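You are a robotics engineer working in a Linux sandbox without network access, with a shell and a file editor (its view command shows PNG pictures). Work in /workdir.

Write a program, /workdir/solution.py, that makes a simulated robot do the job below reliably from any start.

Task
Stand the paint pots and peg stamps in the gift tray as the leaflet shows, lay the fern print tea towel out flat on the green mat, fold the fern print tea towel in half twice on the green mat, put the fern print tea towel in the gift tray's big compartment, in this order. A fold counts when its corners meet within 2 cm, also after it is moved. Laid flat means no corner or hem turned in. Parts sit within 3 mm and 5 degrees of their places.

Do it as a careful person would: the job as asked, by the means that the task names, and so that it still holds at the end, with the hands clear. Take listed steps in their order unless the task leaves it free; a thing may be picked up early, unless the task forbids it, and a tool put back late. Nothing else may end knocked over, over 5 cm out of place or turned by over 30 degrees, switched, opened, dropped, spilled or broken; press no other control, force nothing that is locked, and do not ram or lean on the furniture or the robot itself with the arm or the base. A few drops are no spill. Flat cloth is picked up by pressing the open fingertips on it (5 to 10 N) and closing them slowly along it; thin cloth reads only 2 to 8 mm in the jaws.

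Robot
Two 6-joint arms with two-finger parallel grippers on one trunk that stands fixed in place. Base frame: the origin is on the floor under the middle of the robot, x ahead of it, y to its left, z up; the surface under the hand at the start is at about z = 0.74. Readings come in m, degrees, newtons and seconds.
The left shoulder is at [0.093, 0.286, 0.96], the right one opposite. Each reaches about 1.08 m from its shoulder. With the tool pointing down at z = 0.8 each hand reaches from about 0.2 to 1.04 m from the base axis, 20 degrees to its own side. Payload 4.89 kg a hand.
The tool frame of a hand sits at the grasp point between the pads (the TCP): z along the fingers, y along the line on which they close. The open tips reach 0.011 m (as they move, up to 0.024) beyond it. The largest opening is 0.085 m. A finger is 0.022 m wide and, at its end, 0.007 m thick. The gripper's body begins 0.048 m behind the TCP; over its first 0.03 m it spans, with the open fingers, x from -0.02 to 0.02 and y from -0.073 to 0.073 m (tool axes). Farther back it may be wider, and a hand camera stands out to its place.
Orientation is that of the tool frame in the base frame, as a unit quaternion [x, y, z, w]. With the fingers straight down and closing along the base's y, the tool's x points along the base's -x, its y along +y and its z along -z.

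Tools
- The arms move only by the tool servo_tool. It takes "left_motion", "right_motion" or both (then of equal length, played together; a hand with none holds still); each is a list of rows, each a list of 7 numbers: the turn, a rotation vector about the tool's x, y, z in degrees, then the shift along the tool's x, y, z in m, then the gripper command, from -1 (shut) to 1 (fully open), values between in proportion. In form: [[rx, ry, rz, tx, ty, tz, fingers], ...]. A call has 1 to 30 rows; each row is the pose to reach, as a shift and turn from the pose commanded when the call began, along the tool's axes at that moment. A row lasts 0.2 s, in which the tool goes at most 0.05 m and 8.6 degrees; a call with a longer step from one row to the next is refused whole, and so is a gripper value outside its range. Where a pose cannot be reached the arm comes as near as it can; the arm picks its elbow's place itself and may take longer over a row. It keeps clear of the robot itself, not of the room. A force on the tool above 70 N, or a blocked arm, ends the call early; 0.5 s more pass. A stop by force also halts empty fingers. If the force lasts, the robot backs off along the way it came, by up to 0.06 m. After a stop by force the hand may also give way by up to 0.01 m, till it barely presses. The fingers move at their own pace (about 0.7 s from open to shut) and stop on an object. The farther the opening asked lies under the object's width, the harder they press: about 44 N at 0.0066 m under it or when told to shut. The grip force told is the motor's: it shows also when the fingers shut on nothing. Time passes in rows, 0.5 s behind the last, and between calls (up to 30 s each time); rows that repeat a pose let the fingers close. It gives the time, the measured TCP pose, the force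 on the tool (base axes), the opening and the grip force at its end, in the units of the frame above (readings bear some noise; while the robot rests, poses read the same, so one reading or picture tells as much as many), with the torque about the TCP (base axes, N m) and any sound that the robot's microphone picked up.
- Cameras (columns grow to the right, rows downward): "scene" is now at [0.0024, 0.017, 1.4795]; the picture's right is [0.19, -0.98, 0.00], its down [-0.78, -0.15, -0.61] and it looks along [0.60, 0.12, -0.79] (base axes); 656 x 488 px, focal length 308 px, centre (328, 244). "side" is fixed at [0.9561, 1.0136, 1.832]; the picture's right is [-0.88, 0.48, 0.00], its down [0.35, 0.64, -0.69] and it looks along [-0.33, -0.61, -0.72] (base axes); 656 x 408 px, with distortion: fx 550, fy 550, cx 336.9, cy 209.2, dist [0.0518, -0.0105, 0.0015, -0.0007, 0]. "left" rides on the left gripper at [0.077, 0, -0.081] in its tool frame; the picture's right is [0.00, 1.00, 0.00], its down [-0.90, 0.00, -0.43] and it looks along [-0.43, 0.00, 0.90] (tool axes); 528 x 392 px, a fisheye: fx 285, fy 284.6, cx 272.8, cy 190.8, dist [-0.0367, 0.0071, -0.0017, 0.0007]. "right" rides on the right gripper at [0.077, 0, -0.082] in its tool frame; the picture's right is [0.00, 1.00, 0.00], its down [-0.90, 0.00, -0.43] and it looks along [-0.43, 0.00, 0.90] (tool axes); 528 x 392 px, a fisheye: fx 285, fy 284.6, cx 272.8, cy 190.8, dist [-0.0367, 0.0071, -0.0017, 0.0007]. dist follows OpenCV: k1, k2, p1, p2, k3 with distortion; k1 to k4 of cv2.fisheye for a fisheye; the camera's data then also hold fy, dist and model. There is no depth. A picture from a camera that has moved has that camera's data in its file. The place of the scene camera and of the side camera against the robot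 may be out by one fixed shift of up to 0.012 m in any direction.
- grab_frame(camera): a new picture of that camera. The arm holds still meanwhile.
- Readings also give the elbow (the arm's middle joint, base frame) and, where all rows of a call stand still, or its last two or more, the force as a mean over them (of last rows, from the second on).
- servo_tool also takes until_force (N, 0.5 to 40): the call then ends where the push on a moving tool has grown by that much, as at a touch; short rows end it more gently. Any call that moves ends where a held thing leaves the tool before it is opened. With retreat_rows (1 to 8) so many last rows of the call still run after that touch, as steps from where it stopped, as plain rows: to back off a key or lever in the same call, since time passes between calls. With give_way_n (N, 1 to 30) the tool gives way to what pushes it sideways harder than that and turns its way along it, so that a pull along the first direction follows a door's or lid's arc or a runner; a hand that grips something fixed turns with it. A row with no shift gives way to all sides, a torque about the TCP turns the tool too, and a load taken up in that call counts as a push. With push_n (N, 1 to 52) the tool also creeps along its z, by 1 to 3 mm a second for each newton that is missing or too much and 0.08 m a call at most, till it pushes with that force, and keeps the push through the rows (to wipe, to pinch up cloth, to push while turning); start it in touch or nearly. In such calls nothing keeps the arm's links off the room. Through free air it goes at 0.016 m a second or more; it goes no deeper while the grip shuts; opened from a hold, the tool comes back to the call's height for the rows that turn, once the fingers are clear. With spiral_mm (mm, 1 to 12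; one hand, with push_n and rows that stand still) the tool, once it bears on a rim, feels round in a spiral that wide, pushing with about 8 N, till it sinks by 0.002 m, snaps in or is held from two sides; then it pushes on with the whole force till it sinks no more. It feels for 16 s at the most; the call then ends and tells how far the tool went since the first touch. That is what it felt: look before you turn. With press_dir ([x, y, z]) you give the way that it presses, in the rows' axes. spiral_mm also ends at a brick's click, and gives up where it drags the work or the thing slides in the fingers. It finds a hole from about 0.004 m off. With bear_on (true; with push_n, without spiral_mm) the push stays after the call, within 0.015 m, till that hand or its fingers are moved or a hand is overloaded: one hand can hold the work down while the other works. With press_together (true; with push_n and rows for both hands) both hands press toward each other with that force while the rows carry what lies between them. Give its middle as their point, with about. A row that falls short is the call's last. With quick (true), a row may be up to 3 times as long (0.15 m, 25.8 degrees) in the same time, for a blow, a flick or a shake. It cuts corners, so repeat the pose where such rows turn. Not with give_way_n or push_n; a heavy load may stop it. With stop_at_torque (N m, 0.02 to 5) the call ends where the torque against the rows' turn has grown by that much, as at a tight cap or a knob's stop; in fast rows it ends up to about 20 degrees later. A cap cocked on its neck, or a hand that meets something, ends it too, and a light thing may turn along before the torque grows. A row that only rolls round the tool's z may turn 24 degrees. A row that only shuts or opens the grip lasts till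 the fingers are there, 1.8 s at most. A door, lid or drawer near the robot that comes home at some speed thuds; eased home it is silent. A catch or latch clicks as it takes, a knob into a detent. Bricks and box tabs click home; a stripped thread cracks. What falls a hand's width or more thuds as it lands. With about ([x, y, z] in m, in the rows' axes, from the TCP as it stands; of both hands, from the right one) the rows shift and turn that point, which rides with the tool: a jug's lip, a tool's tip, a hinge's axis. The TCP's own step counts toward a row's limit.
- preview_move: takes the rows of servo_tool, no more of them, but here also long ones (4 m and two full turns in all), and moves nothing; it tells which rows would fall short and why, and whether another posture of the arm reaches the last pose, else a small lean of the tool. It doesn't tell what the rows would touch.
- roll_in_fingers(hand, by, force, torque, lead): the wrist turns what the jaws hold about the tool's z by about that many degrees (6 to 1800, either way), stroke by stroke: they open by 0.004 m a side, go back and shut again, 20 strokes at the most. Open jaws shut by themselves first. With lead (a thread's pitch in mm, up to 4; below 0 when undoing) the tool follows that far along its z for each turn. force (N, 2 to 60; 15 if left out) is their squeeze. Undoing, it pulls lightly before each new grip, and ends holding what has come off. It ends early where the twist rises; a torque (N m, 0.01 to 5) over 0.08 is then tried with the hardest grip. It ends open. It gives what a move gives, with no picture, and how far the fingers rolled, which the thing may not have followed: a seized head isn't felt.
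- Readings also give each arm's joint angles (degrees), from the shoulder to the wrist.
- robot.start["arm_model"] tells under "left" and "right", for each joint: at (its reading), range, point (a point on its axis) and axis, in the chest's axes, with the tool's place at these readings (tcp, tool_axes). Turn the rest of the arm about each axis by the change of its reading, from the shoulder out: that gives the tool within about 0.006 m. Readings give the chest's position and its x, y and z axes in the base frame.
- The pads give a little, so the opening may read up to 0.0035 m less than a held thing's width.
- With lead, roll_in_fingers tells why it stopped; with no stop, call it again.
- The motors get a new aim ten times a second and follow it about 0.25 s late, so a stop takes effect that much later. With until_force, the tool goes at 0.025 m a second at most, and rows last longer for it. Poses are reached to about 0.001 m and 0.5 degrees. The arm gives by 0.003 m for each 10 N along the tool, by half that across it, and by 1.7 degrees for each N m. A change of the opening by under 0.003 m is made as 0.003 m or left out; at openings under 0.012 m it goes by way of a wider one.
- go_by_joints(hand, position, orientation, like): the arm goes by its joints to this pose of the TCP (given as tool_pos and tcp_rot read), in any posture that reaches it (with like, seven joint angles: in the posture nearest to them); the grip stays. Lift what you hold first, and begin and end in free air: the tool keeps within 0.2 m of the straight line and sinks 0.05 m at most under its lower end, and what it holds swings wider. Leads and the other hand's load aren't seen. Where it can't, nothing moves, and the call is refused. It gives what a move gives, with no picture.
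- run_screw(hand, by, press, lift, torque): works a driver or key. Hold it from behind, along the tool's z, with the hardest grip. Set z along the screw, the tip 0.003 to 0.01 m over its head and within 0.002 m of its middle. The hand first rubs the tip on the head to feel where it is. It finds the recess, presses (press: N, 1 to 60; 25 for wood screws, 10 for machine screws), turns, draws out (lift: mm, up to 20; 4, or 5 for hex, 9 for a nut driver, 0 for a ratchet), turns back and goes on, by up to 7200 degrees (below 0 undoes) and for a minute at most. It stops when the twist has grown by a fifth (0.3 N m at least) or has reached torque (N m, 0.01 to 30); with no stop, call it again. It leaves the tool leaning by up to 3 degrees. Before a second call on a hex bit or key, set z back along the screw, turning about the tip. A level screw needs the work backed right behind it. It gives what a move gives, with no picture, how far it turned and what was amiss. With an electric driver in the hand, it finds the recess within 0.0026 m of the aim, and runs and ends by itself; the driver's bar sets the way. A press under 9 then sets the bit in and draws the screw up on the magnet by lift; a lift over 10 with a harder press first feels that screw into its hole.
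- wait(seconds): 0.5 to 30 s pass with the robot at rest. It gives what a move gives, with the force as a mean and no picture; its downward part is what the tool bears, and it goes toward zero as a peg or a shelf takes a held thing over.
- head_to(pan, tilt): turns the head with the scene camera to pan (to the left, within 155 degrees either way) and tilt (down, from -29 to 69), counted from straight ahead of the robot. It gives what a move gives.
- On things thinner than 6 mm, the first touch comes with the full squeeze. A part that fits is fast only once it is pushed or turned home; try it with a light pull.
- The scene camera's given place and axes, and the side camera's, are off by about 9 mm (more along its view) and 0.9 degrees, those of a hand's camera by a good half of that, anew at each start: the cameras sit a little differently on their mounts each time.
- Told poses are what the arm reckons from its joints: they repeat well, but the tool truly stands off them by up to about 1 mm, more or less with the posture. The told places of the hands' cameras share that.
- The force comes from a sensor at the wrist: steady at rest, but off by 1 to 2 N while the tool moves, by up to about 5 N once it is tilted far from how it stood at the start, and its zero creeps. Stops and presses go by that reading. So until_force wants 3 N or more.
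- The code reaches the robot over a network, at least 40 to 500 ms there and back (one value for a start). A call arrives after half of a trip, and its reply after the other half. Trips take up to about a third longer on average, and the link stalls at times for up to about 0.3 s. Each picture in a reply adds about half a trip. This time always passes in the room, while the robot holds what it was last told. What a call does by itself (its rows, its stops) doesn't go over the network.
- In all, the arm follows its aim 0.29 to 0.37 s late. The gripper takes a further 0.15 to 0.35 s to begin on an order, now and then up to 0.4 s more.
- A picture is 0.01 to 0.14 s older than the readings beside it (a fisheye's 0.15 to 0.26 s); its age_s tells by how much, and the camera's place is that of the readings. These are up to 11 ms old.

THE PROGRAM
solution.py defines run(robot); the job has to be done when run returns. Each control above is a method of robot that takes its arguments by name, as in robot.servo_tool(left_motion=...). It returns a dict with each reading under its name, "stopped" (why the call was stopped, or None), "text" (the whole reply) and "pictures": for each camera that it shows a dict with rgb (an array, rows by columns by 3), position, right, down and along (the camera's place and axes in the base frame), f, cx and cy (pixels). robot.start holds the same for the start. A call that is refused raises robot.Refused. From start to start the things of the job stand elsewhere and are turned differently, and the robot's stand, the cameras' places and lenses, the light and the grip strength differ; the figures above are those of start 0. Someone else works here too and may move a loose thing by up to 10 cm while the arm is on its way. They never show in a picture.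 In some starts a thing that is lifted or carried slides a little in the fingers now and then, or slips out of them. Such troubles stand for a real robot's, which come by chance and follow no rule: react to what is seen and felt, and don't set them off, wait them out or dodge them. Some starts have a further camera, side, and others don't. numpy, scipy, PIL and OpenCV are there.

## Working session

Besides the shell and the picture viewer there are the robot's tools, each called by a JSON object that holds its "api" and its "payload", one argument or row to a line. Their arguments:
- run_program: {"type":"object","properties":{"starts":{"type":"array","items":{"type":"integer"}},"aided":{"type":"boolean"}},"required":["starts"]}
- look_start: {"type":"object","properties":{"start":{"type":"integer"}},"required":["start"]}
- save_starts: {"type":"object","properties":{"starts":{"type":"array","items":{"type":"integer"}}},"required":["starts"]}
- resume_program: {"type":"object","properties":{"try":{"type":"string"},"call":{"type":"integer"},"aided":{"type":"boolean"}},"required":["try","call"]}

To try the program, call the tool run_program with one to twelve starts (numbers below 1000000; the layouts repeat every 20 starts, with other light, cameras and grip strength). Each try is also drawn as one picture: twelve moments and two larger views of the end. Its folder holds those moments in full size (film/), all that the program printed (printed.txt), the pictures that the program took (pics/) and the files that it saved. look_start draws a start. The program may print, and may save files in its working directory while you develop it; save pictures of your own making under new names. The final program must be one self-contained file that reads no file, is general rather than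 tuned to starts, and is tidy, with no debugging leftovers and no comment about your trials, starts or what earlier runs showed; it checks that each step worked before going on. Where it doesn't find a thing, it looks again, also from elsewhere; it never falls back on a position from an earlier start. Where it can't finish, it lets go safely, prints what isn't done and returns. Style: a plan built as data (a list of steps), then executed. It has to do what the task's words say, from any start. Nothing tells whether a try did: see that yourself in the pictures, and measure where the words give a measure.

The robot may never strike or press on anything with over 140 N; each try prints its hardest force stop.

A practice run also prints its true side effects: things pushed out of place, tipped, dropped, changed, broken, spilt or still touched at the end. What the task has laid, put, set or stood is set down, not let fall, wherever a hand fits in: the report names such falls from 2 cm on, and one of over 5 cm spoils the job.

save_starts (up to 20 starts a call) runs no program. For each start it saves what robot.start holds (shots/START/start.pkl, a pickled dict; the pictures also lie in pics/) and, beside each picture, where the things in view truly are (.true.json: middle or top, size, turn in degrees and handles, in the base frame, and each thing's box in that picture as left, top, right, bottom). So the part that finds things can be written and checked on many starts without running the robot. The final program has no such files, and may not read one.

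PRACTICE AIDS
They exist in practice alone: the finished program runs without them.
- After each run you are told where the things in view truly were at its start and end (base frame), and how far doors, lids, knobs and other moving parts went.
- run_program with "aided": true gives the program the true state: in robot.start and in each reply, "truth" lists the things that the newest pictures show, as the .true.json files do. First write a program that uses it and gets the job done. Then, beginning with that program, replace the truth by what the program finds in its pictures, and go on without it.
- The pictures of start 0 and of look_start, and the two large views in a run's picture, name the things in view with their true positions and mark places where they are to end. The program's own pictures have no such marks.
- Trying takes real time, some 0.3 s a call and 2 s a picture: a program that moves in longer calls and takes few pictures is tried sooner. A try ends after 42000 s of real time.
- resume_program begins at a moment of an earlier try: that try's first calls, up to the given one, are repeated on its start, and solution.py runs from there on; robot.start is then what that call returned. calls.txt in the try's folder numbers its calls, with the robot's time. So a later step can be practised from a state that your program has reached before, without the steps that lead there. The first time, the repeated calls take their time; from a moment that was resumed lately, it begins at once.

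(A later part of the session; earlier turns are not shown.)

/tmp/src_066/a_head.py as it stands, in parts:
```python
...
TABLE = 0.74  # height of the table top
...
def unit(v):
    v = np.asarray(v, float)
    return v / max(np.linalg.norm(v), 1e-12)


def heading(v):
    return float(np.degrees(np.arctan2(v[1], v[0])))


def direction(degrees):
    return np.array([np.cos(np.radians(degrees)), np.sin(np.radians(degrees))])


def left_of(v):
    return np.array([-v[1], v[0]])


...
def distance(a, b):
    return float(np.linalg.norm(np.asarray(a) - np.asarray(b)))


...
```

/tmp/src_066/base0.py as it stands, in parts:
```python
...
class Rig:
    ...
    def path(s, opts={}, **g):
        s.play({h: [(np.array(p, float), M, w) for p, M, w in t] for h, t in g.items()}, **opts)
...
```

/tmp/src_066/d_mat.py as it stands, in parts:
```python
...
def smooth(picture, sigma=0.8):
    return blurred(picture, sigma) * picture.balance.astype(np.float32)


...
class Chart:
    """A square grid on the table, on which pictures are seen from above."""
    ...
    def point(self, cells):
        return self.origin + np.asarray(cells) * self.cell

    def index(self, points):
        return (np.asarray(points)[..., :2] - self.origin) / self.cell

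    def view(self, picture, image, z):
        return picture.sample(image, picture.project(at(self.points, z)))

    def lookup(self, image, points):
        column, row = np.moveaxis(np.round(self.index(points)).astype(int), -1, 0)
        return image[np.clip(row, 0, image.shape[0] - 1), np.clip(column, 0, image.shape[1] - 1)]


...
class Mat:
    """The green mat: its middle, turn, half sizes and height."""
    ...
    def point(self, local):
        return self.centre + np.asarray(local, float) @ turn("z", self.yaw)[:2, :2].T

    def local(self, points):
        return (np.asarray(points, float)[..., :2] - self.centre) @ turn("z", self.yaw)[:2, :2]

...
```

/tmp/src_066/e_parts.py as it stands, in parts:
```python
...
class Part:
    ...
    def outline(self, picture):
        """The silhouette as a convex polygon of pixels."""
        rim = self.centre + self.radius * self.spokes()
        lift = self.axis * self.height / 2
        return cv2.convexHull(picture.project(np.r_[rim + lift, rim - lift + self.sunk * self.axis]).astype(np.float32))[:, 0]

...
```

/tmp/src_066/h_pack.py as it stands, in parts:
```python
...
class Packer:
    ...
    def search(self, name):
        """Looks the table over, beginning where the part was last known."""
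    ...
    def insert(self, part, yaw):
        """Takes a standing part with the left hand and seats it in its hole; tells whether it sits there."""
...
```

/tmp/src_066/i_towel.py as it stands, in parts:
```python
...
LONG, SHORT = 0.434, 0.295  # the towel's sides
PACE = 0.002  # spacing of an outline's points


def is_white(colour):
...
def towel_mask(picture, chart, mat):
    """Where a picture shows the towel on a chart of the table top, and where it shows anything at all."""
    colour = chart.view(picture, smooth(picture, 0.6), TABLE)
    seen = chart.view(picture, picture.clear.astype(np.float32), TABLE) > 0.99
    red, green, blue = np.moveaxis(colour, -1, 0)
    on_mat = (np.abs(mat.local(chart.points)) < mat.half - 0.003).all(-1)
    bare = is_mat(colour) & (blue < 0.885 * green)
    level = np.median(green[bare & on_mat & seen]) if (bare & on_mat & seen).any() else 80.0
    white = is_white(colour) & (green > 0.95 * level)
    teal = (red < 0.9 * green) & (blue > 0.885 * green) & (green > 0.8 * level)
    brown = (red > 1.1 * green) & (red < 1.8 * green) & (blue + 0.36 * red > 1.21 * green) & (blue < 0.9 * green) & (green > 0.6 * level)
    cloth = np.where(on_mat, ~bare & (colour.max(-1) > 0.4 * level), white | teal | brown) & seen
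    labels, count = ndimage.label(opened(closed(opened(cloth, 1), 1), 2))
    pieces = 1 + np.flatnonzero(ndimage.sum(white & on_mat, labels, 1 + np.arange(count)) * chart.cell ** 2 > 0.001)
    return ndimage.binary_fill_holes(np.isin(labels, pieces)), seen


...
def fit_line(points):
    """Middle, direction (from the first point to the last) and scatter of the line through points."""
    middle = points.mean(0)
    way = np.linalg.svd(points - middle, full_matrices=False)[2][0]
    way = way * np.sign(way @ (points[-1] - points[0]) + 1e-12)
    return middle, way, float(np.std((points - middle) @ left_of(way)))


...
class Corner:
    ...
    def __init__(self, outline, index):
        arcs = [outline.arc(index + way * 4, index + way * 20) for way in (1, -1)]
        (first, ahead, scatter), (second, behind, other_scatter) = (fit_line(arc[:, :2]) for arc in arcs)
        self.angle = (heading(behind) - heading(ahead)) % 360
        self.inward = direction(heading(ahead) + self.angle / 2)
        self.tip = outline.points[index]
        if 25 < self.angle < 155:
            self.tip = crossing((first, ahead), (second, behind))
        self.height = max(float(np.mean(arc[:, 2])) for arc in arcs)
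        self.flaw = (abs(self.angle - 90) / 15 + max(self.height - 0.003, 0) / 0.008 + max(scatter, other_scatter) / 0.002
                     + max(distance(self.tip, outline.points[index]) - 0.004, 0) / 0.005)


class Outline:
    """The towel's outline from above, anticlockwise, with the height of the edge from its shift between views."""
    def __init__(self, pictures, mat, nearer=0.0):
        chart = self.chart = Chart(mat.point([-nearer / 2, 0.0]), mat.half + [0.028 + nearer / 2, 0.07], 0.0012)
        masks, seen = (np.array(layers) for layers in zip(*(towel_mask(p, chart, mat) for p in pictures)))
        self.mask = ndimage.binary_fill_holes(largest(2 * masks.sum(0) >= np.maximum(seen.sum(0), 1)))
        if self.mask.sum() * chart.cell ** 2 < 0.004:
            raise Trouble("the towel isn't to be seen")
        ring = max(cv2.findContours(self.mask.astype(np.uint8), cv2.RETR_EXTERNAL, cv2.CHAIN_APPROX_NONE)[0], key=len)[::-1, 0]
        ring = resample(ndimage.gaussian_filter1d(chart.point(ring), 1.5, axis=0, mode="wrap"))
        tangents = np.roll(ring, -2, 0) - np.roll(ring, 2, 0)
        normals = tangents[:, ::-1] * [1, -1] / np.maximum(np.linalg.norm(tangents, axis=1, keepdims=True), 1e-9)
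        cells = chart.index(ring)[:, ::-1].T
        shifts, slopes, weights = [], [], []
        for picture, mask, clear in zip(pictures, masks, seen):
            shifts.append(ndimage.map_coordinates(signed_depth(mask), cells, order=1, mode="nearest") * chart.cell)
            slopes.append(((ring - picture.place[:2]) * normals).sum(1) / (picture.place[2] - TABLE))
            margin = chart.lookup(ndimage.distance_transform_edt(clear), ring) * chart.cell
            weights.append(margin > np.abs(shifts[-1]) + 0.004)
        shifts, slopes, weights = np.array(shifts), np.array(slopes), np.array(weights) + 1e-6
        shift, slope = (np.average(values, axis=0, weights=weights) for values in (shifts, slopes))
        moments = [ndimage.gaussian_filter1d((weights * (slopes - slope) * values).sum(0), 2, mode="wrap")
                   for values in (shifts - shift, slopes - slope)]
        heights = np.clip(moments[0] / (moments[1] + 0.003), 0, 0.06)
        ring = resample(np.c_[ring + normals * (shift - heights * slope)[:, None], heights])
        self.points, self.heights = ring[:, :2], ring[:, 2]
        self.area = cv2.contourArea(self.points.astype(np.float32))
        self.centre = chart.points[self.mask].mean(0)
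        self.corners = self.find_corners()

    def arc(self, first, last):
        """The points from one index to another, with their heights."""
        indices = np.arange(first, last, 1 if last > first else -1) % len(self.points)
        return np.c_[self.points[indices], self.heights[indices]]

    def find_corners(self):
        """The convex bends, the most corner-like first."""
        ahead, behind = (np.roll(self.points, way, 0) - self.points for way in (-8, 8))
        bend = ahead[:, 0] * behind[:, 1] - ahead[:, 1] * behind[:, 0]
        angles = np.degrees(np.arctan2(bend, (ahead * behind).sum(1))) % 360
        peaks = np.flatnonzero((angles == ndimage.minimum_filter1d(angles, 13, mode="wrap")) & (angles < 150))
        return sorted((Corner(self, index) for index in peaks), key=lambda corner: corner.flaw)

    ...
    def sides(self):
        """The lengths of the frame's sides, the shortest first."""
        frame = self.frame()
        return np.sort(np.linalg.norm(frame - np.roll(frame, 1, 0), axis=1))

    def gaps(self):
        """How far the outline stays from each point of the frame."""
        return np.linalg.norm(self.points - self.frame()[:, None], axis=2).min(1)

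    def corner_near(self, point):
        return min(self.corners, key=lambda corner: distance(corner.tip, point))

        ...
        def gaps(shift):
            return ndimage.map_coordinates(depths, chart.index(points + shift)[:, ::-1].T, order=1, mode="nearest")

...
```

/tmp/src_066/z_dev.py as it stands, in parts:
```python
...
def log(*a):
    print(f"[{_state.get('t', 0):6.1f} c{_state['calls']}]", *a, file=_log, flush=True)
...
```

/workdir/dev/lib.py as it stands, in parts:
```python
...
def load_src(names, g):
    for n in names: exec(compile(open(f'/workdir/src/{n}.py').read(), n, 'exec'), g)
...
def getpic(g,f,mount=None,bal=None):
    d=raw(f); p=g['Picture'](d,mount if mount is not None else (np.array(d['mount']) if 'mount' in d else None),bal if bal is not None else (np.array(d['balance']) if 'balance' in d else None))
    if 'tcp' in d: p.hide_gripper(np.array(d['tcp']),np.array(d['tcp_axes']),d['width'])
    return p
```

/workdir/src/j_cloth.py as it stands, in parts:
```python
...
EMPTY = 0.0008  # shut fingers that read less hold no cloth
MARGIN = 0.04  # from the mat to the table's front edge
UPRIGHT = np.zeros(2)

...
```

```bash
cd /workdir && sed -n 1,24p src/d_mat.py; sed -n 58,85p src/d_mat.py; cat > dev/masks3.py <<'EOF'
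import sys; sys.path.insert(0,'/workdir/dev')
from lib import *
g={}; load_src(['a_head','b_camera','c_rig','d_mat','e_parts','f_tray','g_bench','i_towel'],g); globals().update(g)
def load(run,o):
    j=json.load(open(f'/workdir/runs/{run}/{o}.json')); m=j['mat']
    mat=Mat(np.array(m[0]),m[1],np.array(m[2])) if 'Mat' in g else Frame(np.array(m[0]),m[1],np.array(m[2]))
    return [getpic(g,f'/workdir/runs/{run}/{p}.png') for p in j['pics']], mat
if __name__=='__main__':
    pics,mat=load(sys.argv[1],sys.argv[2]); o=Outline(pics,mat,float(sys.argv[3])); ims=[]
    for p in pics:
        m,s=towel_mask(p,o.chart,mat); im=o.chart.view(p,p.rgb,TABLE)[...,::-1].copy(); im[~s]//=3
        cv2.drawContours(im,cv2.findContours(m.astype(np.uint8),cv2.RETR_LIST,cv2.CHAIN_APPROX_NONE)[0],-1,(0,0,255),1)
        ims.append(im.transpose(1,0,2)[::-1,::-1])
    cv2.imwrite('/workdir/dev/m.png',np.hstack(ims)); print(o.sides()*1000,o.gaps()*1000)
EOF
grep -n "^class" src/d_mat.py src/f_tray.py
```

```text
# ---------------------------------------------------------------- the mat, and the hand cameras' true mounts

MAT_TINT = np.array([0.66, 1.0, 0.79])  # red, green and blue of the mat in white light


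@functools.lru_cache(maxsize=8)
def blurred(picture, sigma):
    return cv2.GaussianBlur(picture.rgb.astype(np.float32), (0, 0), sigma)


def smooth(picture, sigma=0.8):
    return blurred(picture, sigma) * picture.balance.astype(np.float32)


def is_mat(colour):
    red, green, blue = np.moveaxis(colour, -1, 0)
    return (green > 25) & (red < 0.86 * green) & (red > 0.42 * green) & (blue < 0.97 * green) & (blue > 0.62 * green)


def is_wood(colour):
    red, green, blue = np.moveaxis(colour, -1, 0)
    return (green > 50) & (red > 1.03 * green) & (red < 1.35 * green) & (blue < 0.88 * green) & (blue > 0.55 * green)




def largest(mask):
    labels, count = ndimage.label(mask)
    return labels == 1 + np.argmax(np.bincount(labels.ravel())[1:]) if count else mask


def find_edges(picture, image, points, outward, reach):
    """Pixels of the steepest rise of image along outward, within reach pixels of the points; also the ways."""
    pixels = picture.project(points)
    ways = picture.project(points + 0.001 * outward) - pixels
    ways /= np.maximum(np.linalg.norm(ways, axis=1, keepdims=True), 1e-9)
    steps = np.arange(-reach - 1, reach + 1.01, 0.5)
    profiles = picture.sample(image, pixels[:, None] + steps[:, None] * ways[:, None])
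    slopes = profiles[:, 4:] - profiles[:, :-4]
    best, row = np.clip(slopes.argmax(1), 1, slopes.shape[1] - 2), np.arange(len(points))
    before, peak, after = slopes[row, best - 1], slopes[row, best], slopes[row, best + 1]
    shift = np.clip(0.5 * (before - after) / np.minimum(before - 2 * peak + after, -1e-6), -1, 1)
    return pixels + (steps[best + 2] + 0.5 * shift)[:, None] * ways, ways, peak


class Mat:
    """The green mat: its middle, turn, half sizes and height."""

    def __init__(self, centre, yaw, half, z):
        self.centre, self.yaw, self.half, self.z = np.array(centre, float), float(yaw), np.array(half, float), z

    def point(self, local):
src/d_mat.py:25:class Chart:
src/d_mat.py:79:class Mat:
src/f_tray.py:17:class Tray(Mat):
```

```bash
cd /workdir && sed -i "s/mat=Mat(np.array(m\[0\]),m\[1\],np.array(m\[2\])) if 'Mat' in g else Frame(np.array(m\[0\]),m\[1\],np.array(m\[2\]))/mat=Mat(m[0],m[1],m[2],0.74)/" dev/masks3.py && python dev/masks3.py 068_start62 o12 0.07
```

```text
[134.97878247 208.8390887  313.85092135 481.7394733 ] [4.18567323 1.8170451  5.62462613 4.13402139]
```

View /workdir/dev/m.png

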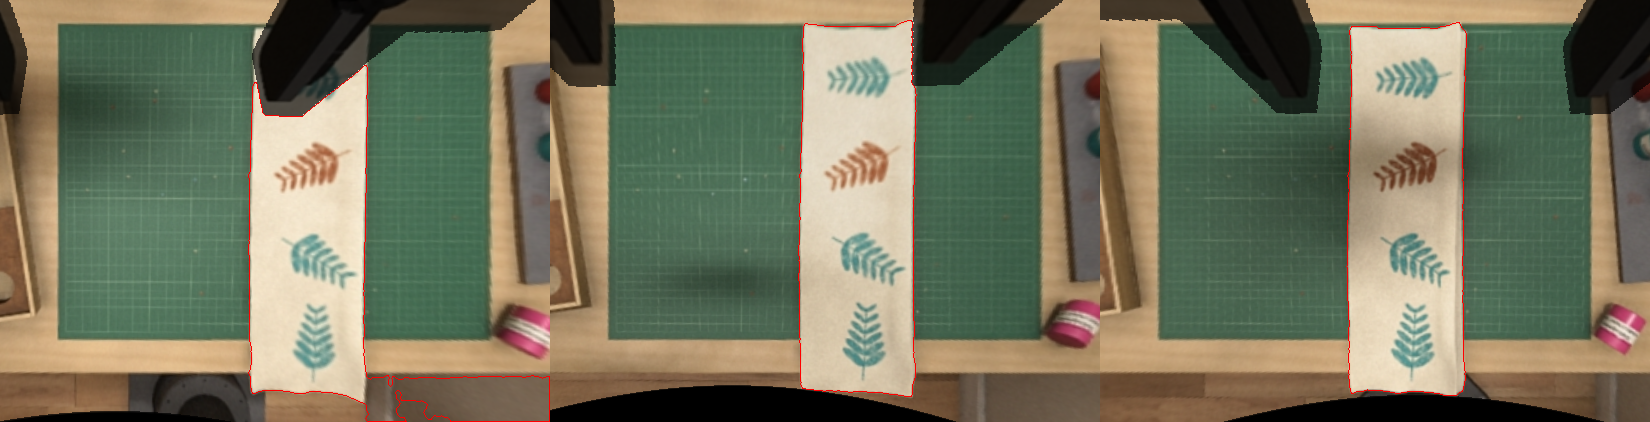

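```bash
cd /workdir && python dev/fs.py runs/068_start75 | cut -c1-1500; cat dev/hemshots.py; sed -n 1,60p runs/068_start75/log.txt | cut -c1-220; ls runs | wc -l; ls runs | sed 's/_.*//' | uniq -c | tail -22 | tr '\n' ' '
```

```text
068_start75: |c19 o01 .24 L4d hang |c34 o02 .31 R2b diag s436> |c59 o03 .58 L2a hem  !empty hang |c81 o04 .42 R3c diag s462> |c106 o05 .55 L2d hem  !empty hang |c128 o06 .35 L5a diag s377> |c153 o07 .37 R2b hem  s394< |c179 o08 .64 L2d hang |c194 o09 .39 R7b diag s443> |c219 o10 .53 L2a hem  s324< |c245 o11 .77 L3a R4b LAY s298< |c274 o12 .84 R2c L3d LAY s325> |c303 o13 .95 (397 290 422 278) |c321 o14 .99 (409 293 434 290) |c339 o15 .99 (427 289 434 293) |c357 o16 .99 (427 288 434 294) R3c L2d LAY s346< |c386 o17 .84 R3b L3a LAY s347> RuntimeError: CAPPED
import sys, re, cv2, numpy as np
tiles = []
for run in sys.argv[1:]:
    s = 0; mode = None; pend = None
    for l in open(f'runs/{run}/log.txt'):
        if '] lay_by_hem' in l and 'TROUBLE' not in l: mode = 'hem'
        elif re.search(r'\] (lay_by_diagonal|lay_flat|hang) ', l): mode = None
        m = re.search(r'stretch [\d.]+ -> ([\d.]+)', l)
        if m:
            s += 1
            if mode == 'hem' and 0.29 < float(m.group(1)) < 0.41: pend = (s, m.group(1), l.split('] [')[-1][:40])
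        m = re.search(r'\] (o\d+) area ([\d.]+)', l)
        if m and pend:
            im = cv2.imread(f'runs/{run}/s{pend[0]:02d}.png'); o = cv2.imread(f'runs/{run}/{m.group(1)}.png')
            a = cv2.resize(im[40:340, 170:530], (300, 250)); b = cv2.resize(o, (300, 200))
            t = np.vstack([a, b]); cv2.putText(t, f'{run[-2:]} {pend[1]} {m.group(2)}', (3, 16), 0, 0.55, (0, 0, 255), 2); tiles.append(t); pend = None
tiles = tiles[:12]
while len(tiles) % 6: tiles.append(np.zeros_like(tiles[0]))
cv2.imwrite('dev/m.png', np.vstack([np.hstack(tiles[i:i + 6]) for i in range(0, len(tiles), 6)]))
[   2.1 c2]    pic p001_left
[   2.1 c3]    pic p002_right
[   6.1 c5]    pic p003_left
[   6.1 c6]    pic p004_right
[  11.0 c8]    pic p005_left
[  11.0 c9]    pic p006_right
[  17.9 c11]    pic p007_left
[  17.9 c12]    pic p008_right
[  26.7 c15]    pic p009_left
[  29.7 c17]    pic p010_left
[  32.7 c19]    pic p011_left
[  32.7 c19] o01 area 0.24 [1.8, 2.6, 2.7, 3.1] [209. 213.] T [[723, 70, 748], [658, -19, 741], [546, -62, 741], [553, 159, 741]] open 0.24 top 0.808 sides [110, 120, 221, 192]
[  37.3 c21]    pic p012_left
[  37.3 c21]    shift [1.2 2.8]
[  46.2 c26]    pic p013_left
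[  46.2 c26] pinch left [546.1 132.7] yaw 78 tilt 0 w 0.004 took 14 d [-32, -3, -2]
[  46.2 c26] hang (left)
[  46.2 c26] trail (left)
[  60.7 c30]    pic p014_right
[  63.7 c32]    pic p015_right
[  66.7 c34]    pic p016_right
[  66.7 c34] o02 area 0.31 [0.3, 1.1, 3.0, 7.4] [181. 410.] T [[528, 142, 759], [636, 10, 741], [527, 190, 741], [584, 403, 824]] open 0.31 top 0.84 sides [171, 210, 236, 275]
[  72.2 c36]    pic p017_right
[  72.2 c36]    shift [-0.8  0.8]
[  85.5 c41]    pic p018_right
[  85.5 c41] pinch right [632.1  31. ] yaw 121 tilt 0 w 0.0024 took 19 b [20, 12, -3]
[  85.5 c41] lay_by_diagonal (right)
[  97.9 c44]    stop: stopped in row 24 (left hand): touch  ([0.5762, 0.2902, 1.2065], [-0.1, -2.3, 0.0], 0.0035) ([0.5765, -0.1505, 1.2073], [-0.2, 2.6, -0.2], 0.0019)
[  99.2 c46] stretch 0.330 -> 0.436 of 0.505 [0.0035, 0.0019] ['d [-33, -8, 4]', 'b [13, -6, 28]']
[  99.2 c46] lay_out (1, 0.265, (0.1, 0))
[ 121.2 c55]    pic p019_left
[ 124.2 c57]    pic p020_left
[ 127.2 c59]    pic p021_left
[ 127.2 c59] o03 area 0.58 [0.0, 0.2, 0.8, 6.8] [484. 265.] T [[440, 169, 741], [639, -153, 754], [492, 1, 741], [696, 315, 741]] open 0.58 top 0.773 sides [379, 213, 374, 295]
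[ 130.9 c61]    pic p022_left
[ 130.9 c61]    shift [0.9 0.5]
[ 139.8 c66]    pic p023_left
[ 139.8 c66] pinch left [473.3 164.2] yaw -9 tilt 0 w 0.0024 took 13 a [29, -14, -5]
[ 139.8 c66] lay_by_hem (left)
[ 149.9 c69]    stop: stopped in row 14 (right hand): the held thing left the tool  ([0.5764, 0.2796, 1.2074], [0.5, 0.0, -0.4], 0.0024) ([0.5754, -0.1407, 1.208], [0.3, -0.1, -0.2], 0.0)
[ 151.2 c70]    CHECK the towel isn't in the fingers {'right': (0.0, [575.0, -139.0, 1208.0]), 'left': (0.0024, [576.0, 278.0, 1207.0])} None
[ 151.2 c70] lay_by_hem TROUBLE the towel isn't in the fingers
[ 155.0 c72] hang (left)
[ 155.0 c72] trail (left)
[ 171.9 c77]    pic p024_right
[ 175.0 c79]    pic p025_right
[ 177.9 c81]    pic p026_right
[ 177.9 c81] o04 area 0.42 [1.4, 3.8, 4.3, 5.8] [167. 460.] T [[560, 399, 835], [566, 23, 741], [567, -52, 741], [625, 136, 764]] open 0.41 top 0.838 sides [388, 75, 198, 280]
[ 181.6 c83]    pic p027_right
[ 181.6 c83]    shift [ 0.9 -0.2]
[ 195.1 c88]    pic p028_right
[ 195.1 c88] pinch right [614.7 -29.1] yaw -50 tilt 0 w 0.0032 took 17 c [8, -35, 2]
[ 195.1 c88] lay_by_diagonal (right)
[ 206.3 c91]    stop: stopped in row 19 (right hand): touch  ([0.5761, 0.3028, 1.2075], [0.1, -1.9, 0.0], 0.0024) ([0.5766, -0.1626, 1.2076], [0.4, 2.2, -0.3], 0.0032)
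[ 207.6 c93] stretch 0.387 -> 0.462 of 0.505 [0.0024, 0.0032] ['a [28, -13, -4]', 'c [-51, 6, 49]']
[ 207.6 c93] lay_out (1, 0.265, (0.1, 0))
[ 230.1 c102]    pic p029_left
[ 233.2 c104]    pic p030_left
[ 236.1 c106]    pic p031_left
[ 236.1 c106] o05 area 0.55 [0.2, 0.8, 2.5, 5.0] [239. 489.] T [[687, 301, 751], [522, -74, 753], [647, -209, 756], [473, 161, 742]] open 0.57 top 0.772 sides [410, 184, 409, 256]
156
      1 047       1 048       1 049       1 050       1 051       1 052      12 053       1 054       1 055       1 056       1 057       1 058       1 059       1 060       1 061       1 062       1 063       1 064      10 065      10 066       1 067      10 068 
```

```bash
cd /workdir && cat > dev/tris.py <<'EOF'
import sys, re, glob, json, os
def collect():
    out = []
    for f in sorted(glob.glob('/workdir/runs/0[4-6]*/log.txt')):
        run = f.split('/')[-2]; cur = None; tri = False; last = None
        for l in open(f):
            if 'lay_out (1, 0.265' in l: tri = True
            m = re.search(r'stretch [\d.]+ -> ([\d.]+)', l)
            if m:
                last = float(m.group(1))
                if cur is not None and 'spread' not in cur: cur['spread'] = last
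            m = re.search(r'\] (o\d+) area ([\d.]+)', l)
            if m:
                if cur is not None: cur['after'] = float(m.group(2)); cur['next'] = m.group(1); out.append(cur); cur = None
                if tri: cur = dict(run=run, o=m.group(1), area=float(m.group(2)), diag=last); tri = False
            m = re.search(r'pinch (left|right) \[\s*([-\d.]+)\s+([-\d.]+)', l)
            if m and cur is not None: cur['hand'] = m.group(1); cur['spot'] = [float(m.group(2)) / 1000, float(m.group(3)) / 1000]
            if cur is not None and re.search(r'\] (hang|lay_by_hem) ', l) and 'then' not in cur: cur['then'] = re.search(r'\] (hang|lay_by_hem) ', l).group(1)
            if cur is not None and 'TROUBLE' in l: cur['trouble'] = True
    seen = set(); res = []
    for c in out:
        key = (c['run'][3:], c['o'], c['area'], c['diag'])
        if key not in seen and os.path.exists(f"/workdir/runs/{c['run']}/{c['o']}.json"): seen.add(key); res.append(c)
    return res
if __name__ == '__main__':
    for i, c in enumerate(collect()): print(i, c['run'], c['o'], c['area'], c['diag'], c.get('hand', '')[:1], c.get('then'), c.get('spread'), c['after'], 'T' * ('trouble' in c))
EOF
python dev/tris.py
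```

```text
0 065_start40 o03 0.64 0.402 l lay_by_hem 0.401 0.87 
1 065_start40 o11 0.47 0.483 l lay_by_hem 0.367 0.47 
2 065_start40 o15 0.42 0.464 l lay_by_hem 0.329 0.63 
3 065_start40 o18 0.56 0.504 l lay_by_hem 0.37 0.96 
4 065_start41 o03 0.45 0.392 l lay_by_hem 0.224 0.71 
5 065_start43 o03 0.42 0.391 l lay_by_hem 0.23 0.65 
6 065_start43 o05 0.51 0.504 l lay_by_hem 0.364 0.87 
7 065_start44 o03 0.53 0.403 l lay_by_hem 0.3 0.41 
8 065_start44 o06 0.91 0.344  None None 0.92 
9 065_start44 o21 0.59 0.469 l lay_by_hem 0.381 0.65 
10 065_start44 o24 0.47 0.498 l lay_by_hem 0.366 0.87 
11 065_start46 o04 0.59 0.446 l lay_by_hem None 0.36 T
12 065_start46 o06 0.48 0.468 l lay_by_hem 0.338 0.43 
13 065_start46 o10 0.56 0.433 r lay_by_hem 0.371 0.95 
14 065_start46 o18 0.46 0.488 r lay_by_hem 0.37 0.48 
15 065_start47 o04 0.62 0.381 l lay_by_hem 0.399 0.6 
16 065_start47 o08 0.54 0.44 r None None 0.54 
17 065_start47 o16 0.51 0.471 l lay_by_hem 0.399 0.64 
18 065_start47 o19 0.54 0.497 l lay_by_hem 0.363 0.93 
19 065_start50 o03 0.59 0.433 l lay_by_hem None 0.45 T
20 065_start50 o05 0.51 0.495 l lay_by_hem None 0.32 T
21 065_start50 o07 0.53 0.464 r None None 0.52 
22 065_start50 o10 0.28 0.387 r lay_by_hem 0.426 0.59 
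23 065_start50 o11 0.59 0.426 l lay_by_hem 0.483 0.47 
24 065_start50 o12 0.47 0.483 r None None 0.47 
25 065_start50 o15 0.41 0.494 l lay_by_hem 0.35 0.38 
26 065_start50 o18 0.45 0.4 l lay_by_hem 0.433 0.31 
27 065_start53 o08 0.53 0.452 r lay_by_hem 0.37 0.95 
28 065_start53 o18 0.54 0.493 l lay_by_hem 0.358 0.42 
29 065_start56 o04 0.5 0.371 l lay_by_hem 0.249 0.66 
30 065_start56 o06 0.55 0.505 l lay_by_hem 0.371 0.97 
31 065_start56 o14 0.53 0.504 l lay_by_hem 0.376 0.84 
32 065_start57 o03 0.6 0.397 r lay_by_hem 0.364 0.7 
33 065_start57 o14 0.53 0.483 l lay_by_hem 0.377 0.55 
34 065_start57 o17 0.51 0.486 r lay_by_hem 0.219 0.82 
35 068_start61 o03 0.57 0.437 l lay_by_hem 0.367 0.59 
36 068_start61 o07 0.55 0.482 l lay_by_hem 0.348 0.91 
37 068_start62 o03 0.59 0.386 l lay_by_hem 0.39 0.67 
38 068_start62 o06 0.54 0.46 l lay_by_hem 0.319 0.96 
39 068_start63 o04 0.73 0.371 l lay_by_hem 0.465 0.41 
40 068_start63 o05 0.41 0.465 r lay_by_hem 0.379 0.98 
41 068_start64 o03 0.59 0.439 l lay_by_hem 0.362 0.81 
42 068_start66 o03 0.66 0.372 l lay_by_hem 0.411 0.48 
43 068_start66 o04 0.48 0.411 r lay_by_hem 0.369 0.98 
44 068_start67 o03 0.57 0.49 l lay_by_hem 0.381 0.48 
45 068_start67 o06 0.6 0.505 l lay_by_hem 0.378 0.43 
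46 068_start67 o09 0.83 0.35 l lay_by_hem 0.476 0.49 
47 068_start67 o10 0.49 0.476 r lay_by_hem 0.372 0.92 
48 068_start69 o03 0.6 0.38 l lay_by_hem 0.391 0.71 
49 068_start69 o17 0.55 0.504 r lay_by_hem 0.224 0.78 
50 068_start70 o03 0.6 0.436 l lay_by_hem None 0.33 T
51 068_start70 o05 0.46 0.504 l lay_by_hem 0.366 0.4 
52 068_start70 o08 0.37 0.374 l lay_by_hem 0.226 0.77 
53 068_start70 o11 0.47 0.47 r lay_by_hem 0.326 0.72 
54 068_start75 o03 0.58 0.436 l lay_by_hem None 0.42 T
55 068_start75 o05 0.55 0.462 l lay_by_hem None 0.35 T
56 068_start75 o07 0.37 0.377 r lay_by_hem 0.394 0.64 
57 068_start75 o10 0.53 0.443 l lay_by_hem 0.324 0.77 
58 068_start76 o03 0.59 0.438 l lay_by_hem 0.363 0.6 
59 068_start76 o06 0.56 0.504 l lay_by_hem None 0.33 T
60 068_start76 o08 0.48 0.467 l lay_by_hem None 0.25 T
61 068_start76 o10 0.46 0.366 r lay_by_hem 0.274 0.37 
62 068_start76 o12 0.5 0.443 r lay_by_hem 0.293 0.66 
63 068_start76 o15 0.51 0.448 l lay_by_hem 0.373 0.58 
```

```bash
cd /workdir && cat > dev/triview.py <<'EOF'
import sys; sys.path.insert(0,'/workdir/dev')
from masks3 import *
from tris import collect
D=collect(); tiles=[]
for i in map(int,sys.argv[1:]):
    c=D[i]; pics,mat=load(c['run'],c['o']); ch=Chart(mat.centre,np.array([0.21,0.31]),0.0012)
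    p=pics[1]; im=ch.view(p,p.rgb,TABLE+0.004)[...,::-1].astype(np.float32)
    top=np.percentile(im[...,1],97); im=np.clip((im-0.55*top)/(0.5*top),0,1)*255
    im=np.ascontiguousarray(im.astype(np.uint8).transpose(1,0,2)[::-1,::-1]); H,W=im.shape[:2]
    if 'spot' in c:
        q=ch.index(np.array(c['spot'])); cv2.drawMarker(im,(int(W-1-q[1]),int(H-1-q[0])),(0,0,255),cv2.MARKER_CROSS,12,2)
    cv2.putText(im,f"{i} {c.get('hand','')[:1]} {c.get('spread')} -> {c['after']}",(3,H-6),0,0.6,(0,255,255),2); tiles.append(im)
while len(tiles)%3: tiles.append(np.zeros_like(tiles[0]))
cv2.imwrite('/workdir/dev/m.png',np.vstack([np.hstack(tiles[i:i+3]) for i in range(0,len(tiles),3)]))
EOF
python dev/triview.py 3 36 40 35 44 45 58 54 59
```

```text
(no output)
```

View /workdir/dev/m.png

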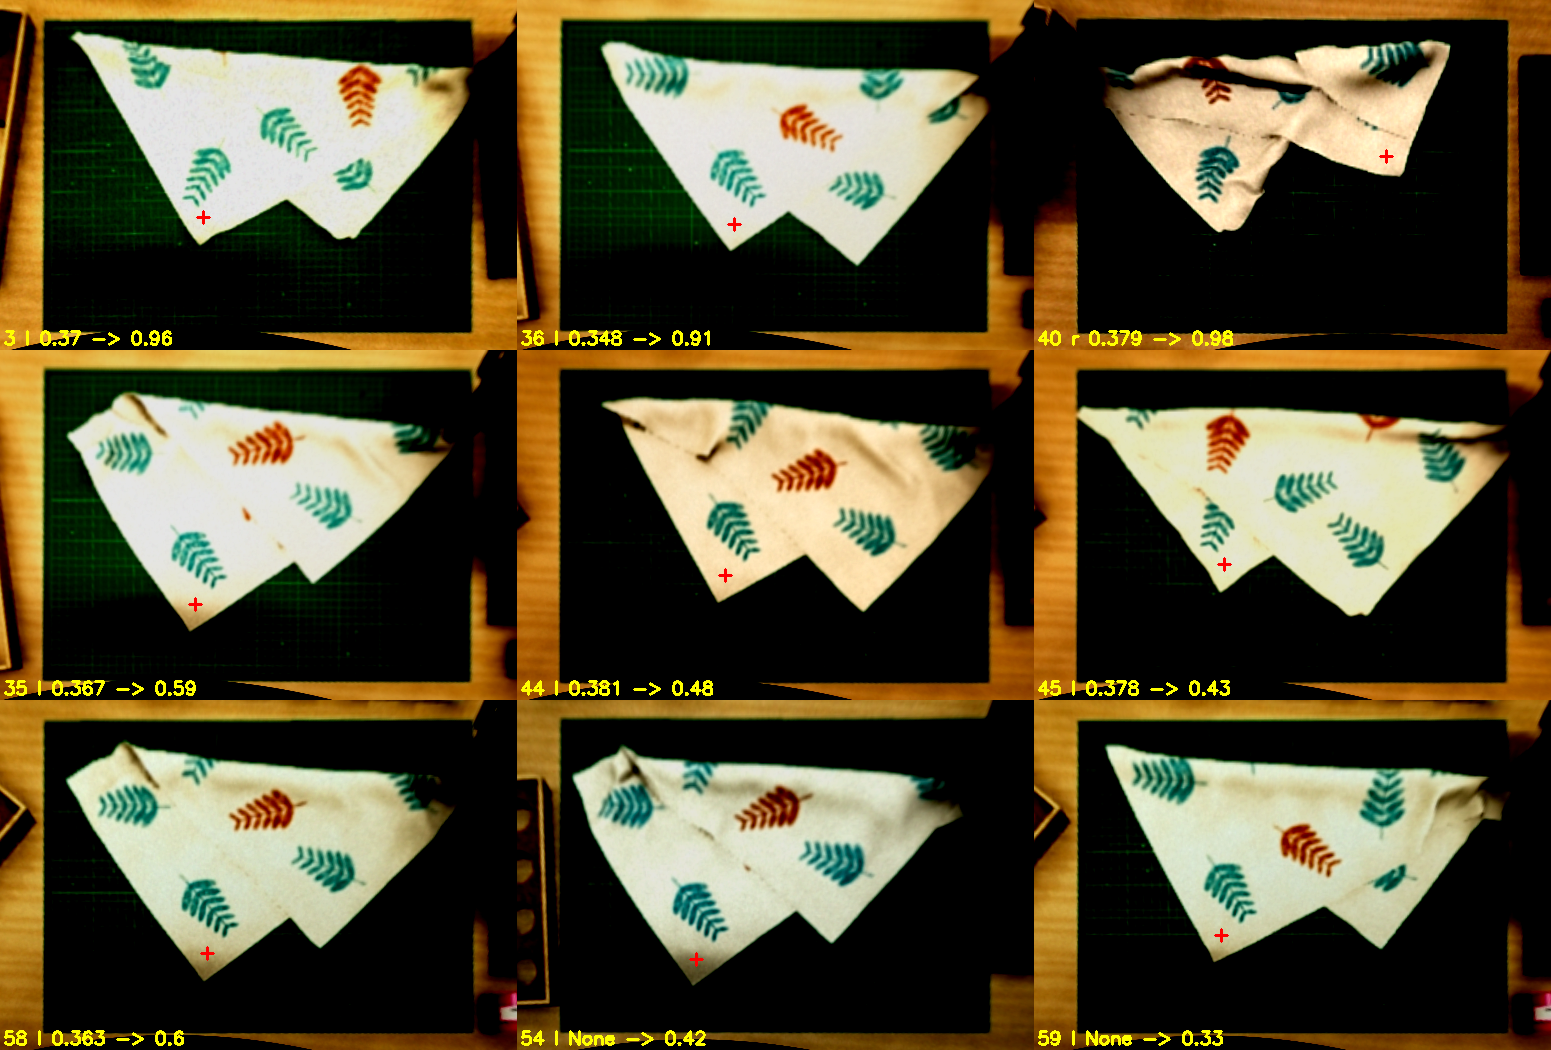

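```bash
cd /workdir && cat > dev/trihp.py <<'EOF'
import sys; sys.path.insert(0,'/workdir/dev')
from masks3 import *
from tris import collect
D=collect(); tiles=[]
for i in map(int,sys.argv[1:]):
    c=D[i]; pics,mat=load(c['run'],c['o']); ch=Chart(mat.centre+[0.02,0],np.array([0.17,0.27]),0.0012)
    for p in pics:
        im=ch.view(p,p.rgb.astype(np.float32),TABLE+0.005).mean(-1)
        a=cv2.GaussianBlur(im,(0,0),1.0); b=cv2.medianBlur(im.astype(np.uint8),21).astype(np.float32); b=cv2.GaussianBlur(b,(0,0),2)
        im=np.clip(128+(a-b)/np.maximum(b,30)*2500,0,255).astype(np.uint8)
        im=np.ascontiguousarray(im.T[::-1,::-1]); cv2.putText(im,f"{i} -> {c['after']}",(3,im.shape[0]-6),0,0.6,255,2); tiles.append(im)
cv2.imwrite('/workdir/dev/m.png',np.vstack([np.hstack(tiles[i:i+3]) for i in range(0,len(tiles),3)]))
EOF
python dev/trihp.py 3 36 58 18
```

```text
(no output)
```

View /workdir/dev/m.png

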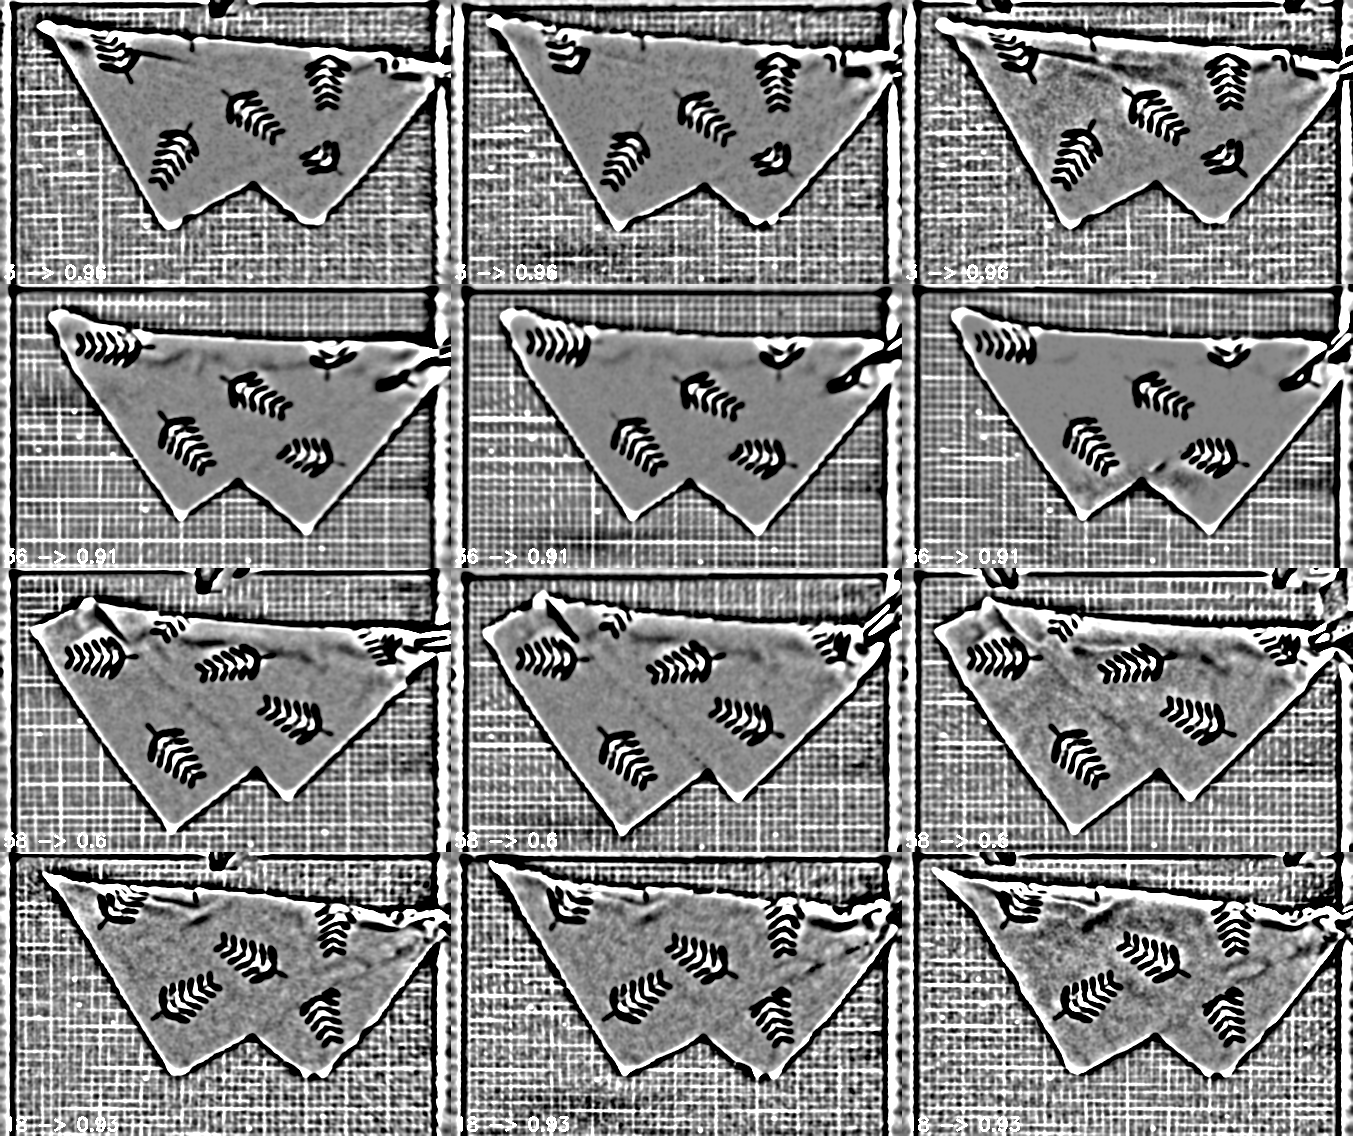

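```bash
cd /workdir && cp -r src /tmp/src_068 && python - <<'EOF'
import re
p='src/i_towel.py'; s=open(p).read()
s=s.replace('''PACE = 0.002  # spacing of an outline's points
''','''PACE = 0.002  # spacing of an outline's points
MARGIN = 0.04  # from the mat to the table's front edge
''')
s=s.replace('''    cloth = np.where(on_mat, ~bare & (colour.max(-1) > 0.4 * level), white | teal | brown) & seen
''','''    cloth = np.where(on_mat, ~bare & (colour.max(-1) > 0.4 * level), white | teal | brown) & seen
    beyond = -mat.half[0] - MARGIN - mat.local(chart.points)[..., :1]
    at_edge = chart.lookup(ndimage.binary_dilation(cloth | ~seen, iterations=3), chart.points + (beyond + 0.005) * direction(mat.yaw))
    cloth &= (beyond[..., 0] < 0) | at_edge
''')
s=s.replace('''        self.tip = outline.points[index]
        if 25''','''        self.index, self.tip = index, outline.points[index]
        if 25''')
s=s.replace('''        self.corners = self.find_corners()
''','''        self.corners = self.find_corners()
        red, green, _ = np.moveaxis([chart.view(p, smooth(p, 0.6), TABLE + 0.005) for p in pictures], -1, 0)
        inner = np.array([ndimage.binary_erosion(mask, iterations=3) for mask in masks])
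        self.printed = 2 * (inner & ((red < 0.8 * green) | (red > 1.25 * green))).sum(0) > inner.sum(0)
''')
s=s.replace('''    def corner_near(self, point):''','''    def print_along(self, corner, end):
        """How much print lies just inside the corner's edge that runs to an end; a hem that lies on top shows none."""
        way, side = unit(end - corner.tip), np.sign(corner.inward @ left_of(end - corner.tip))
        edge = fit_line(self.arc(corner.index + int(side) * 4, corner.index + int(side) * 24)[:, :2])[1]
        if edge @ way < np.cos(np.radians(15)):
            return np.inf
        steps = np.arange(0.04, 0.28, PACE)[:, None]
        lines = (direction(heading(edge) + slant) for slant in range(-4, 5))
        return PACE * min(self.chart.lookup(self.printed, corner.tip + steps * line + 0.006 * side * left_of(line)).sum() for line in lines)

    def corner_near(self, point):''')
open(p,'w').write(s)
p='src/j_cloth.py'; s=open(p).read()
s=s.replace('''MARGIN = 0.04  # from the mat to the table's front edge
''','')
open(p,'w').write(s)
EOF
python dev/masks3.py 068_start62 o12 0.07
cat > dev/tritest.py <<'EOF'
import sys; sys.path.insert(0,'/workdir/dev')
from masks3 import *
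from tris import collect
D=collect()
for i,c in enumerate(D):
    if 'spot' not in c or c['diag']<0.36: continue
    pics,mat=load(c['run'],c['o']); o=Outline(pics,mat)
    hold=mat.point([0.1,(-1 if c['hand']=='left' else 1)*c['diag']/2])
    pick=o.corner_near(np.array(c['spot'])); end=max(o.corners,key=lambda k:distance(k.tip,hold) if k.tip[0]>hold[0]-0.1 else 0)
    oth=[f"{distance(k.tip,end.tip)*1000:.0f}:{o.print_along(k,end.tip)*1000:.0f}(f{k.flaw:.1f})" for k in o.corners if k is not pick and k is not end and distance(k.tip,end.tip)>0.3 and o.print_along(k,end.tip)<1 and distance(k.tip,hold)>0.12]
    print(i,c['run'][-2:],c['diag'],c['hand'][0],f"len {distance(pick.tip,hold)*1000:.0f} print {o.print_along(pick,hold)*1000:.0f} f{pick.flaw:.1f} ->",c.get('spread'),c['after'],'| other',*oth, f'endf {end.flaw:.1f} a{end.angle:.0f}')
EOF
python dev/tritest.py
```

```text
[135.21430186 139.26399723 430.52262731 440.54259689] [1.20852176 1.0300476  0.70860364 3.77341052]
0 40 0.402 l len 412 print inf f0.2 -> 0.401 0.87 | other endf 0.5 a90
1 40 0.483 l len 366 print 0 f0.6 -> 0.367 0.47 | other 371:14(f3.1) endf 4.0 a50
2 40 0.464 l len 297 print 0 f1.3 -> 0.329 0.63 | other 381:12(f2.5) endf 5.6 a40
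3 40 0.504 l len 374 print 0 f1.0 -> 0.37 0.96 | other 418:0(f2.3) 424:2(f2.4) endf 6.9 a35
4 41 0.392 l len 236 print 0 f0.2 -> 0.224 0.71 | other endf 6.1 a58
5 43 0.391 l len 236 print 0 f0.3 -> 0.23 0.65 | other endf 5.7 a60
6 43 0.504 l len 358 print 0 f2.7 -> 0.364 0.87 | other 411:12(f3.2) endf 6.0 a35
7 44 0.403 l len 319 print 2 f0.2 -> 0.3 0.41 | other 352:0(f0.6) endf 4.1 a86
9 44 0.469 l len 375 print 0 f0.8 -> 0.381 0.65 | other endf 0.3 a88
10 44 0.498 l len 346 print 0 f0.9 -> 0.366 0.87 | other 391:22(f1.4) endf 4.5 a35
11 46 0.446 l len 383 print 0 f0.1 -> None 0.36 | other 377:0(f1.0) endf 0.4 a93
12 46 0.468 l len 339 print inf f3.4 -> 0.338 0.43 | other 447:0(f0.2) 301:0(f3.0) endf 9.0 a25
13 46 0.433 r len 393 print 0 f0.4 -> 0.371 0.95 | other 352:10(f0.7) endf 4.8 a115
14 46 0.488 r len 373 print inf f7.6 -> 0.37 0.48 | other 386:12(f2.4) endf 1.1 a79
15 47 0.381 l len 393 print inf f1.0 -> 0.399 0.6 | other endf 4.4 a143
16 47 0.44 r len 362 print 0 f0.1 -> None 0.54 | other 412:0(f2.9) endf 2.2 a88
17 47 0.471 l len 392 print 0 f0.6 -> 0.399 0.64 | other 383:2(f3.1) 372:0(f3.5) endf 4.9 a60
18 47 0.497 l len 361 print 0 f1.1 -> 0.363 0.93 | other 429:0(f2.6) 412:4(f3.9) endf 9.3 a29
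19 50 0.433 l len 376 print 0 f0.1 -> None 0.45 | other 382:0(f0.1) endf 2.6 a76
20 50 0.495 l len 362 print 0 f0.2 -> None 0.32 | other 386:0(f0.7) endf 9.4 a29
21 50 0.464 r len 371 print inf f2.8 -> None 0.52 | other 433:0(f3.1) endf 7.2 a36
22 50 0.387 r len 344 print inf f4.6 -> 0.426 0.59 | other endf 7.2 a51
23 50 0.426 l len 464 print inf f0.2 -> 0.483 0.47 | other 422:0(f1.4) endf 0.2 a92
24 50 0.483 r len 380 print 0 f3.2 -> None 0.47 | other endf 8.5 a35
25 50 0.494 l len 346 print 0 f2.7 -> 0.35 0.38 | other 380:0(f2.7) 390:8(f3.1) endf 4.8 a44
26 50 0.4 l len 400 print inf f0.3 -> 0.433 0.31 | other endf 6.2 a50
27 53 0.452 r len 367 print 0 f0.4 -> 0.37 0.95 | other endf 4.0 a135
28 53 0.493 l len 346 print 0 f0.5 -> 0.358 0.42 | other 391:0(f0.3) endf 2.2 a107
29 56 0.371 l len 261 print inf f0.1 -> 0.249 0.66 | other endf 6.1 a53
30 56 0.505 l len 373 print 0 f2.1 -> 0.371 0.97 | other 395:0(f3.4) endf 4.4 a51
31 56 0.504 l len 371 print inf f4.4 -> 0.376 0.84 | other 361:0(f3.6) endf 5.0 a50
32 57 0.397 r len 366 print 0 f0.6 -> 0.364 0.7 | other 350:2(f2.2) endf 6.4 a138
33 57 0.483 l len 386 print 20 f1.0 -> 0.377 0.55 | other 327:0(f4.3) endf 1.4 a83
34 57 0.486 r len 240 print 0 f0.4 -> 0.219 0.82 | other endf 3.1 a60
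35 61 0.437 l len 379 print 0 f0.1 -> 0.367 0.59 | other 348:0(f1.3) endf 0.7 a92
36 61 0.482 l len 354 print 0 f0.2 -> 0.348 0.91 | other 417:0(f0.1) endf 5.2 a50
37 62 0.386 l len 384 print 0 f0.3 -> 0.39 0.67 | other endf 1.5 a78
38 62 0.46 l len 312 print 0 f0.1 -> 0.319 0.96 | other 413:16(f0.3) endf 2.4 a65
39 63 0.371 l len 440 print inf f0.1 -> 0.465 0.41 | other endf 0.5 a90
40 63 0.465 r len 380 print 0 f0.5 -> 0.379 0.98 | other 354:0(f2.5) endf 5.9 a66
41 64 0.439 l len 369 print 0 f0.1 -> 0.362 0.81 | other 359:0(f0.3) endf 0.2 a88
42 66 0.372 l len 399 print inf f0.2 -> 0.411 0.48 | other endf 1.4 a85
43 66 0.411 r len 388 print 0 f2.1 -> 0.369 0.98 | other 394:0(f0.4) endf 3.3 a114
44 67 0.49 l len 370 print 0 f0.1 -> 0.381 0.48 | other 406:0(f0.3) endf 6.8 a44
45 67 0.505 l len 385 print 0 f0.6 -> 0.378 0.43 | other 442:0(f3.0) 431:0(f3.4) endf 6.8 a40
47 67 0.476 r len 388 print inf f3.3 -> 0.372 0.92 | other 349:4(f3.0) endf 1.6 a94
48 69 0.38 l len 396 print inf f0.3 -> 0.391 0.71 | other endf 2.6 a85
49 69 0.504 r len 246 print 0 f0.5 -> 0.224 0.78 | other endf 1.3 a82
50 70 0.436 l len 386 print 0 f0.1 -> None 0.33 | other 357:6(f2.0) endf 0.9 a83
51 70 0.504 l len 341 print 4 f0.2 -> 0.366 0.4 | other 392:0(f0.8) endf 4.6 a41
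52 70 0.374 l len 232 print 0 f0.6 -> 0.226 0.77 | other endf 8.3 a147
53 70 0.47 r len 310 print 0 f0.7 -> 0.326 0.72 | other 416:0(f0.4) endf 4.9 a37
54 75 0.436 l len 396 print 0 f0.0 -> None 0.42 | other 379:0(f0.2) endf 0.8 a82
55 75 0.462 l len 382 print 0 f0.2 -> None 0.35 | other 423:0(f0.8) endf 6.3 a48
56 75 0.377 r len 282 print 0 f1.5 -> 0.394 0.64 | other endf 0.4 a95
57 75 0.443 l len 337 print 0 f0.2 -> 0.324 0.77 | other 389:0(f0.4) endf 0.5 a84
58 76 0.438 l len 366 print 0 f0.1 -> 0.363 0.6 | other 374:0(f0.1) endf 0.5 a85
59 76 0.504 l len 404 print 0 f0.1 -> None 0.33 | other 420:0(f0.1) endf 5.3 a49
60 76 0.467 l len 256 print 0 f0.3 -> None 0.25 | other endf 5.0 a35
61 76 0.366 r len 278 print 0 f0.7 -> 0.274 0.37 | other endf 5.0 a65
62 76 0.443 r len 256 print 0 f0.4 -> 0.293 0.66 | other endf 8.6 a39
63 76 0.448 l len 355 print inf f2.8 -> 0.373 0.58 | other 366:0(f3.2) endf 5.2 a62
```

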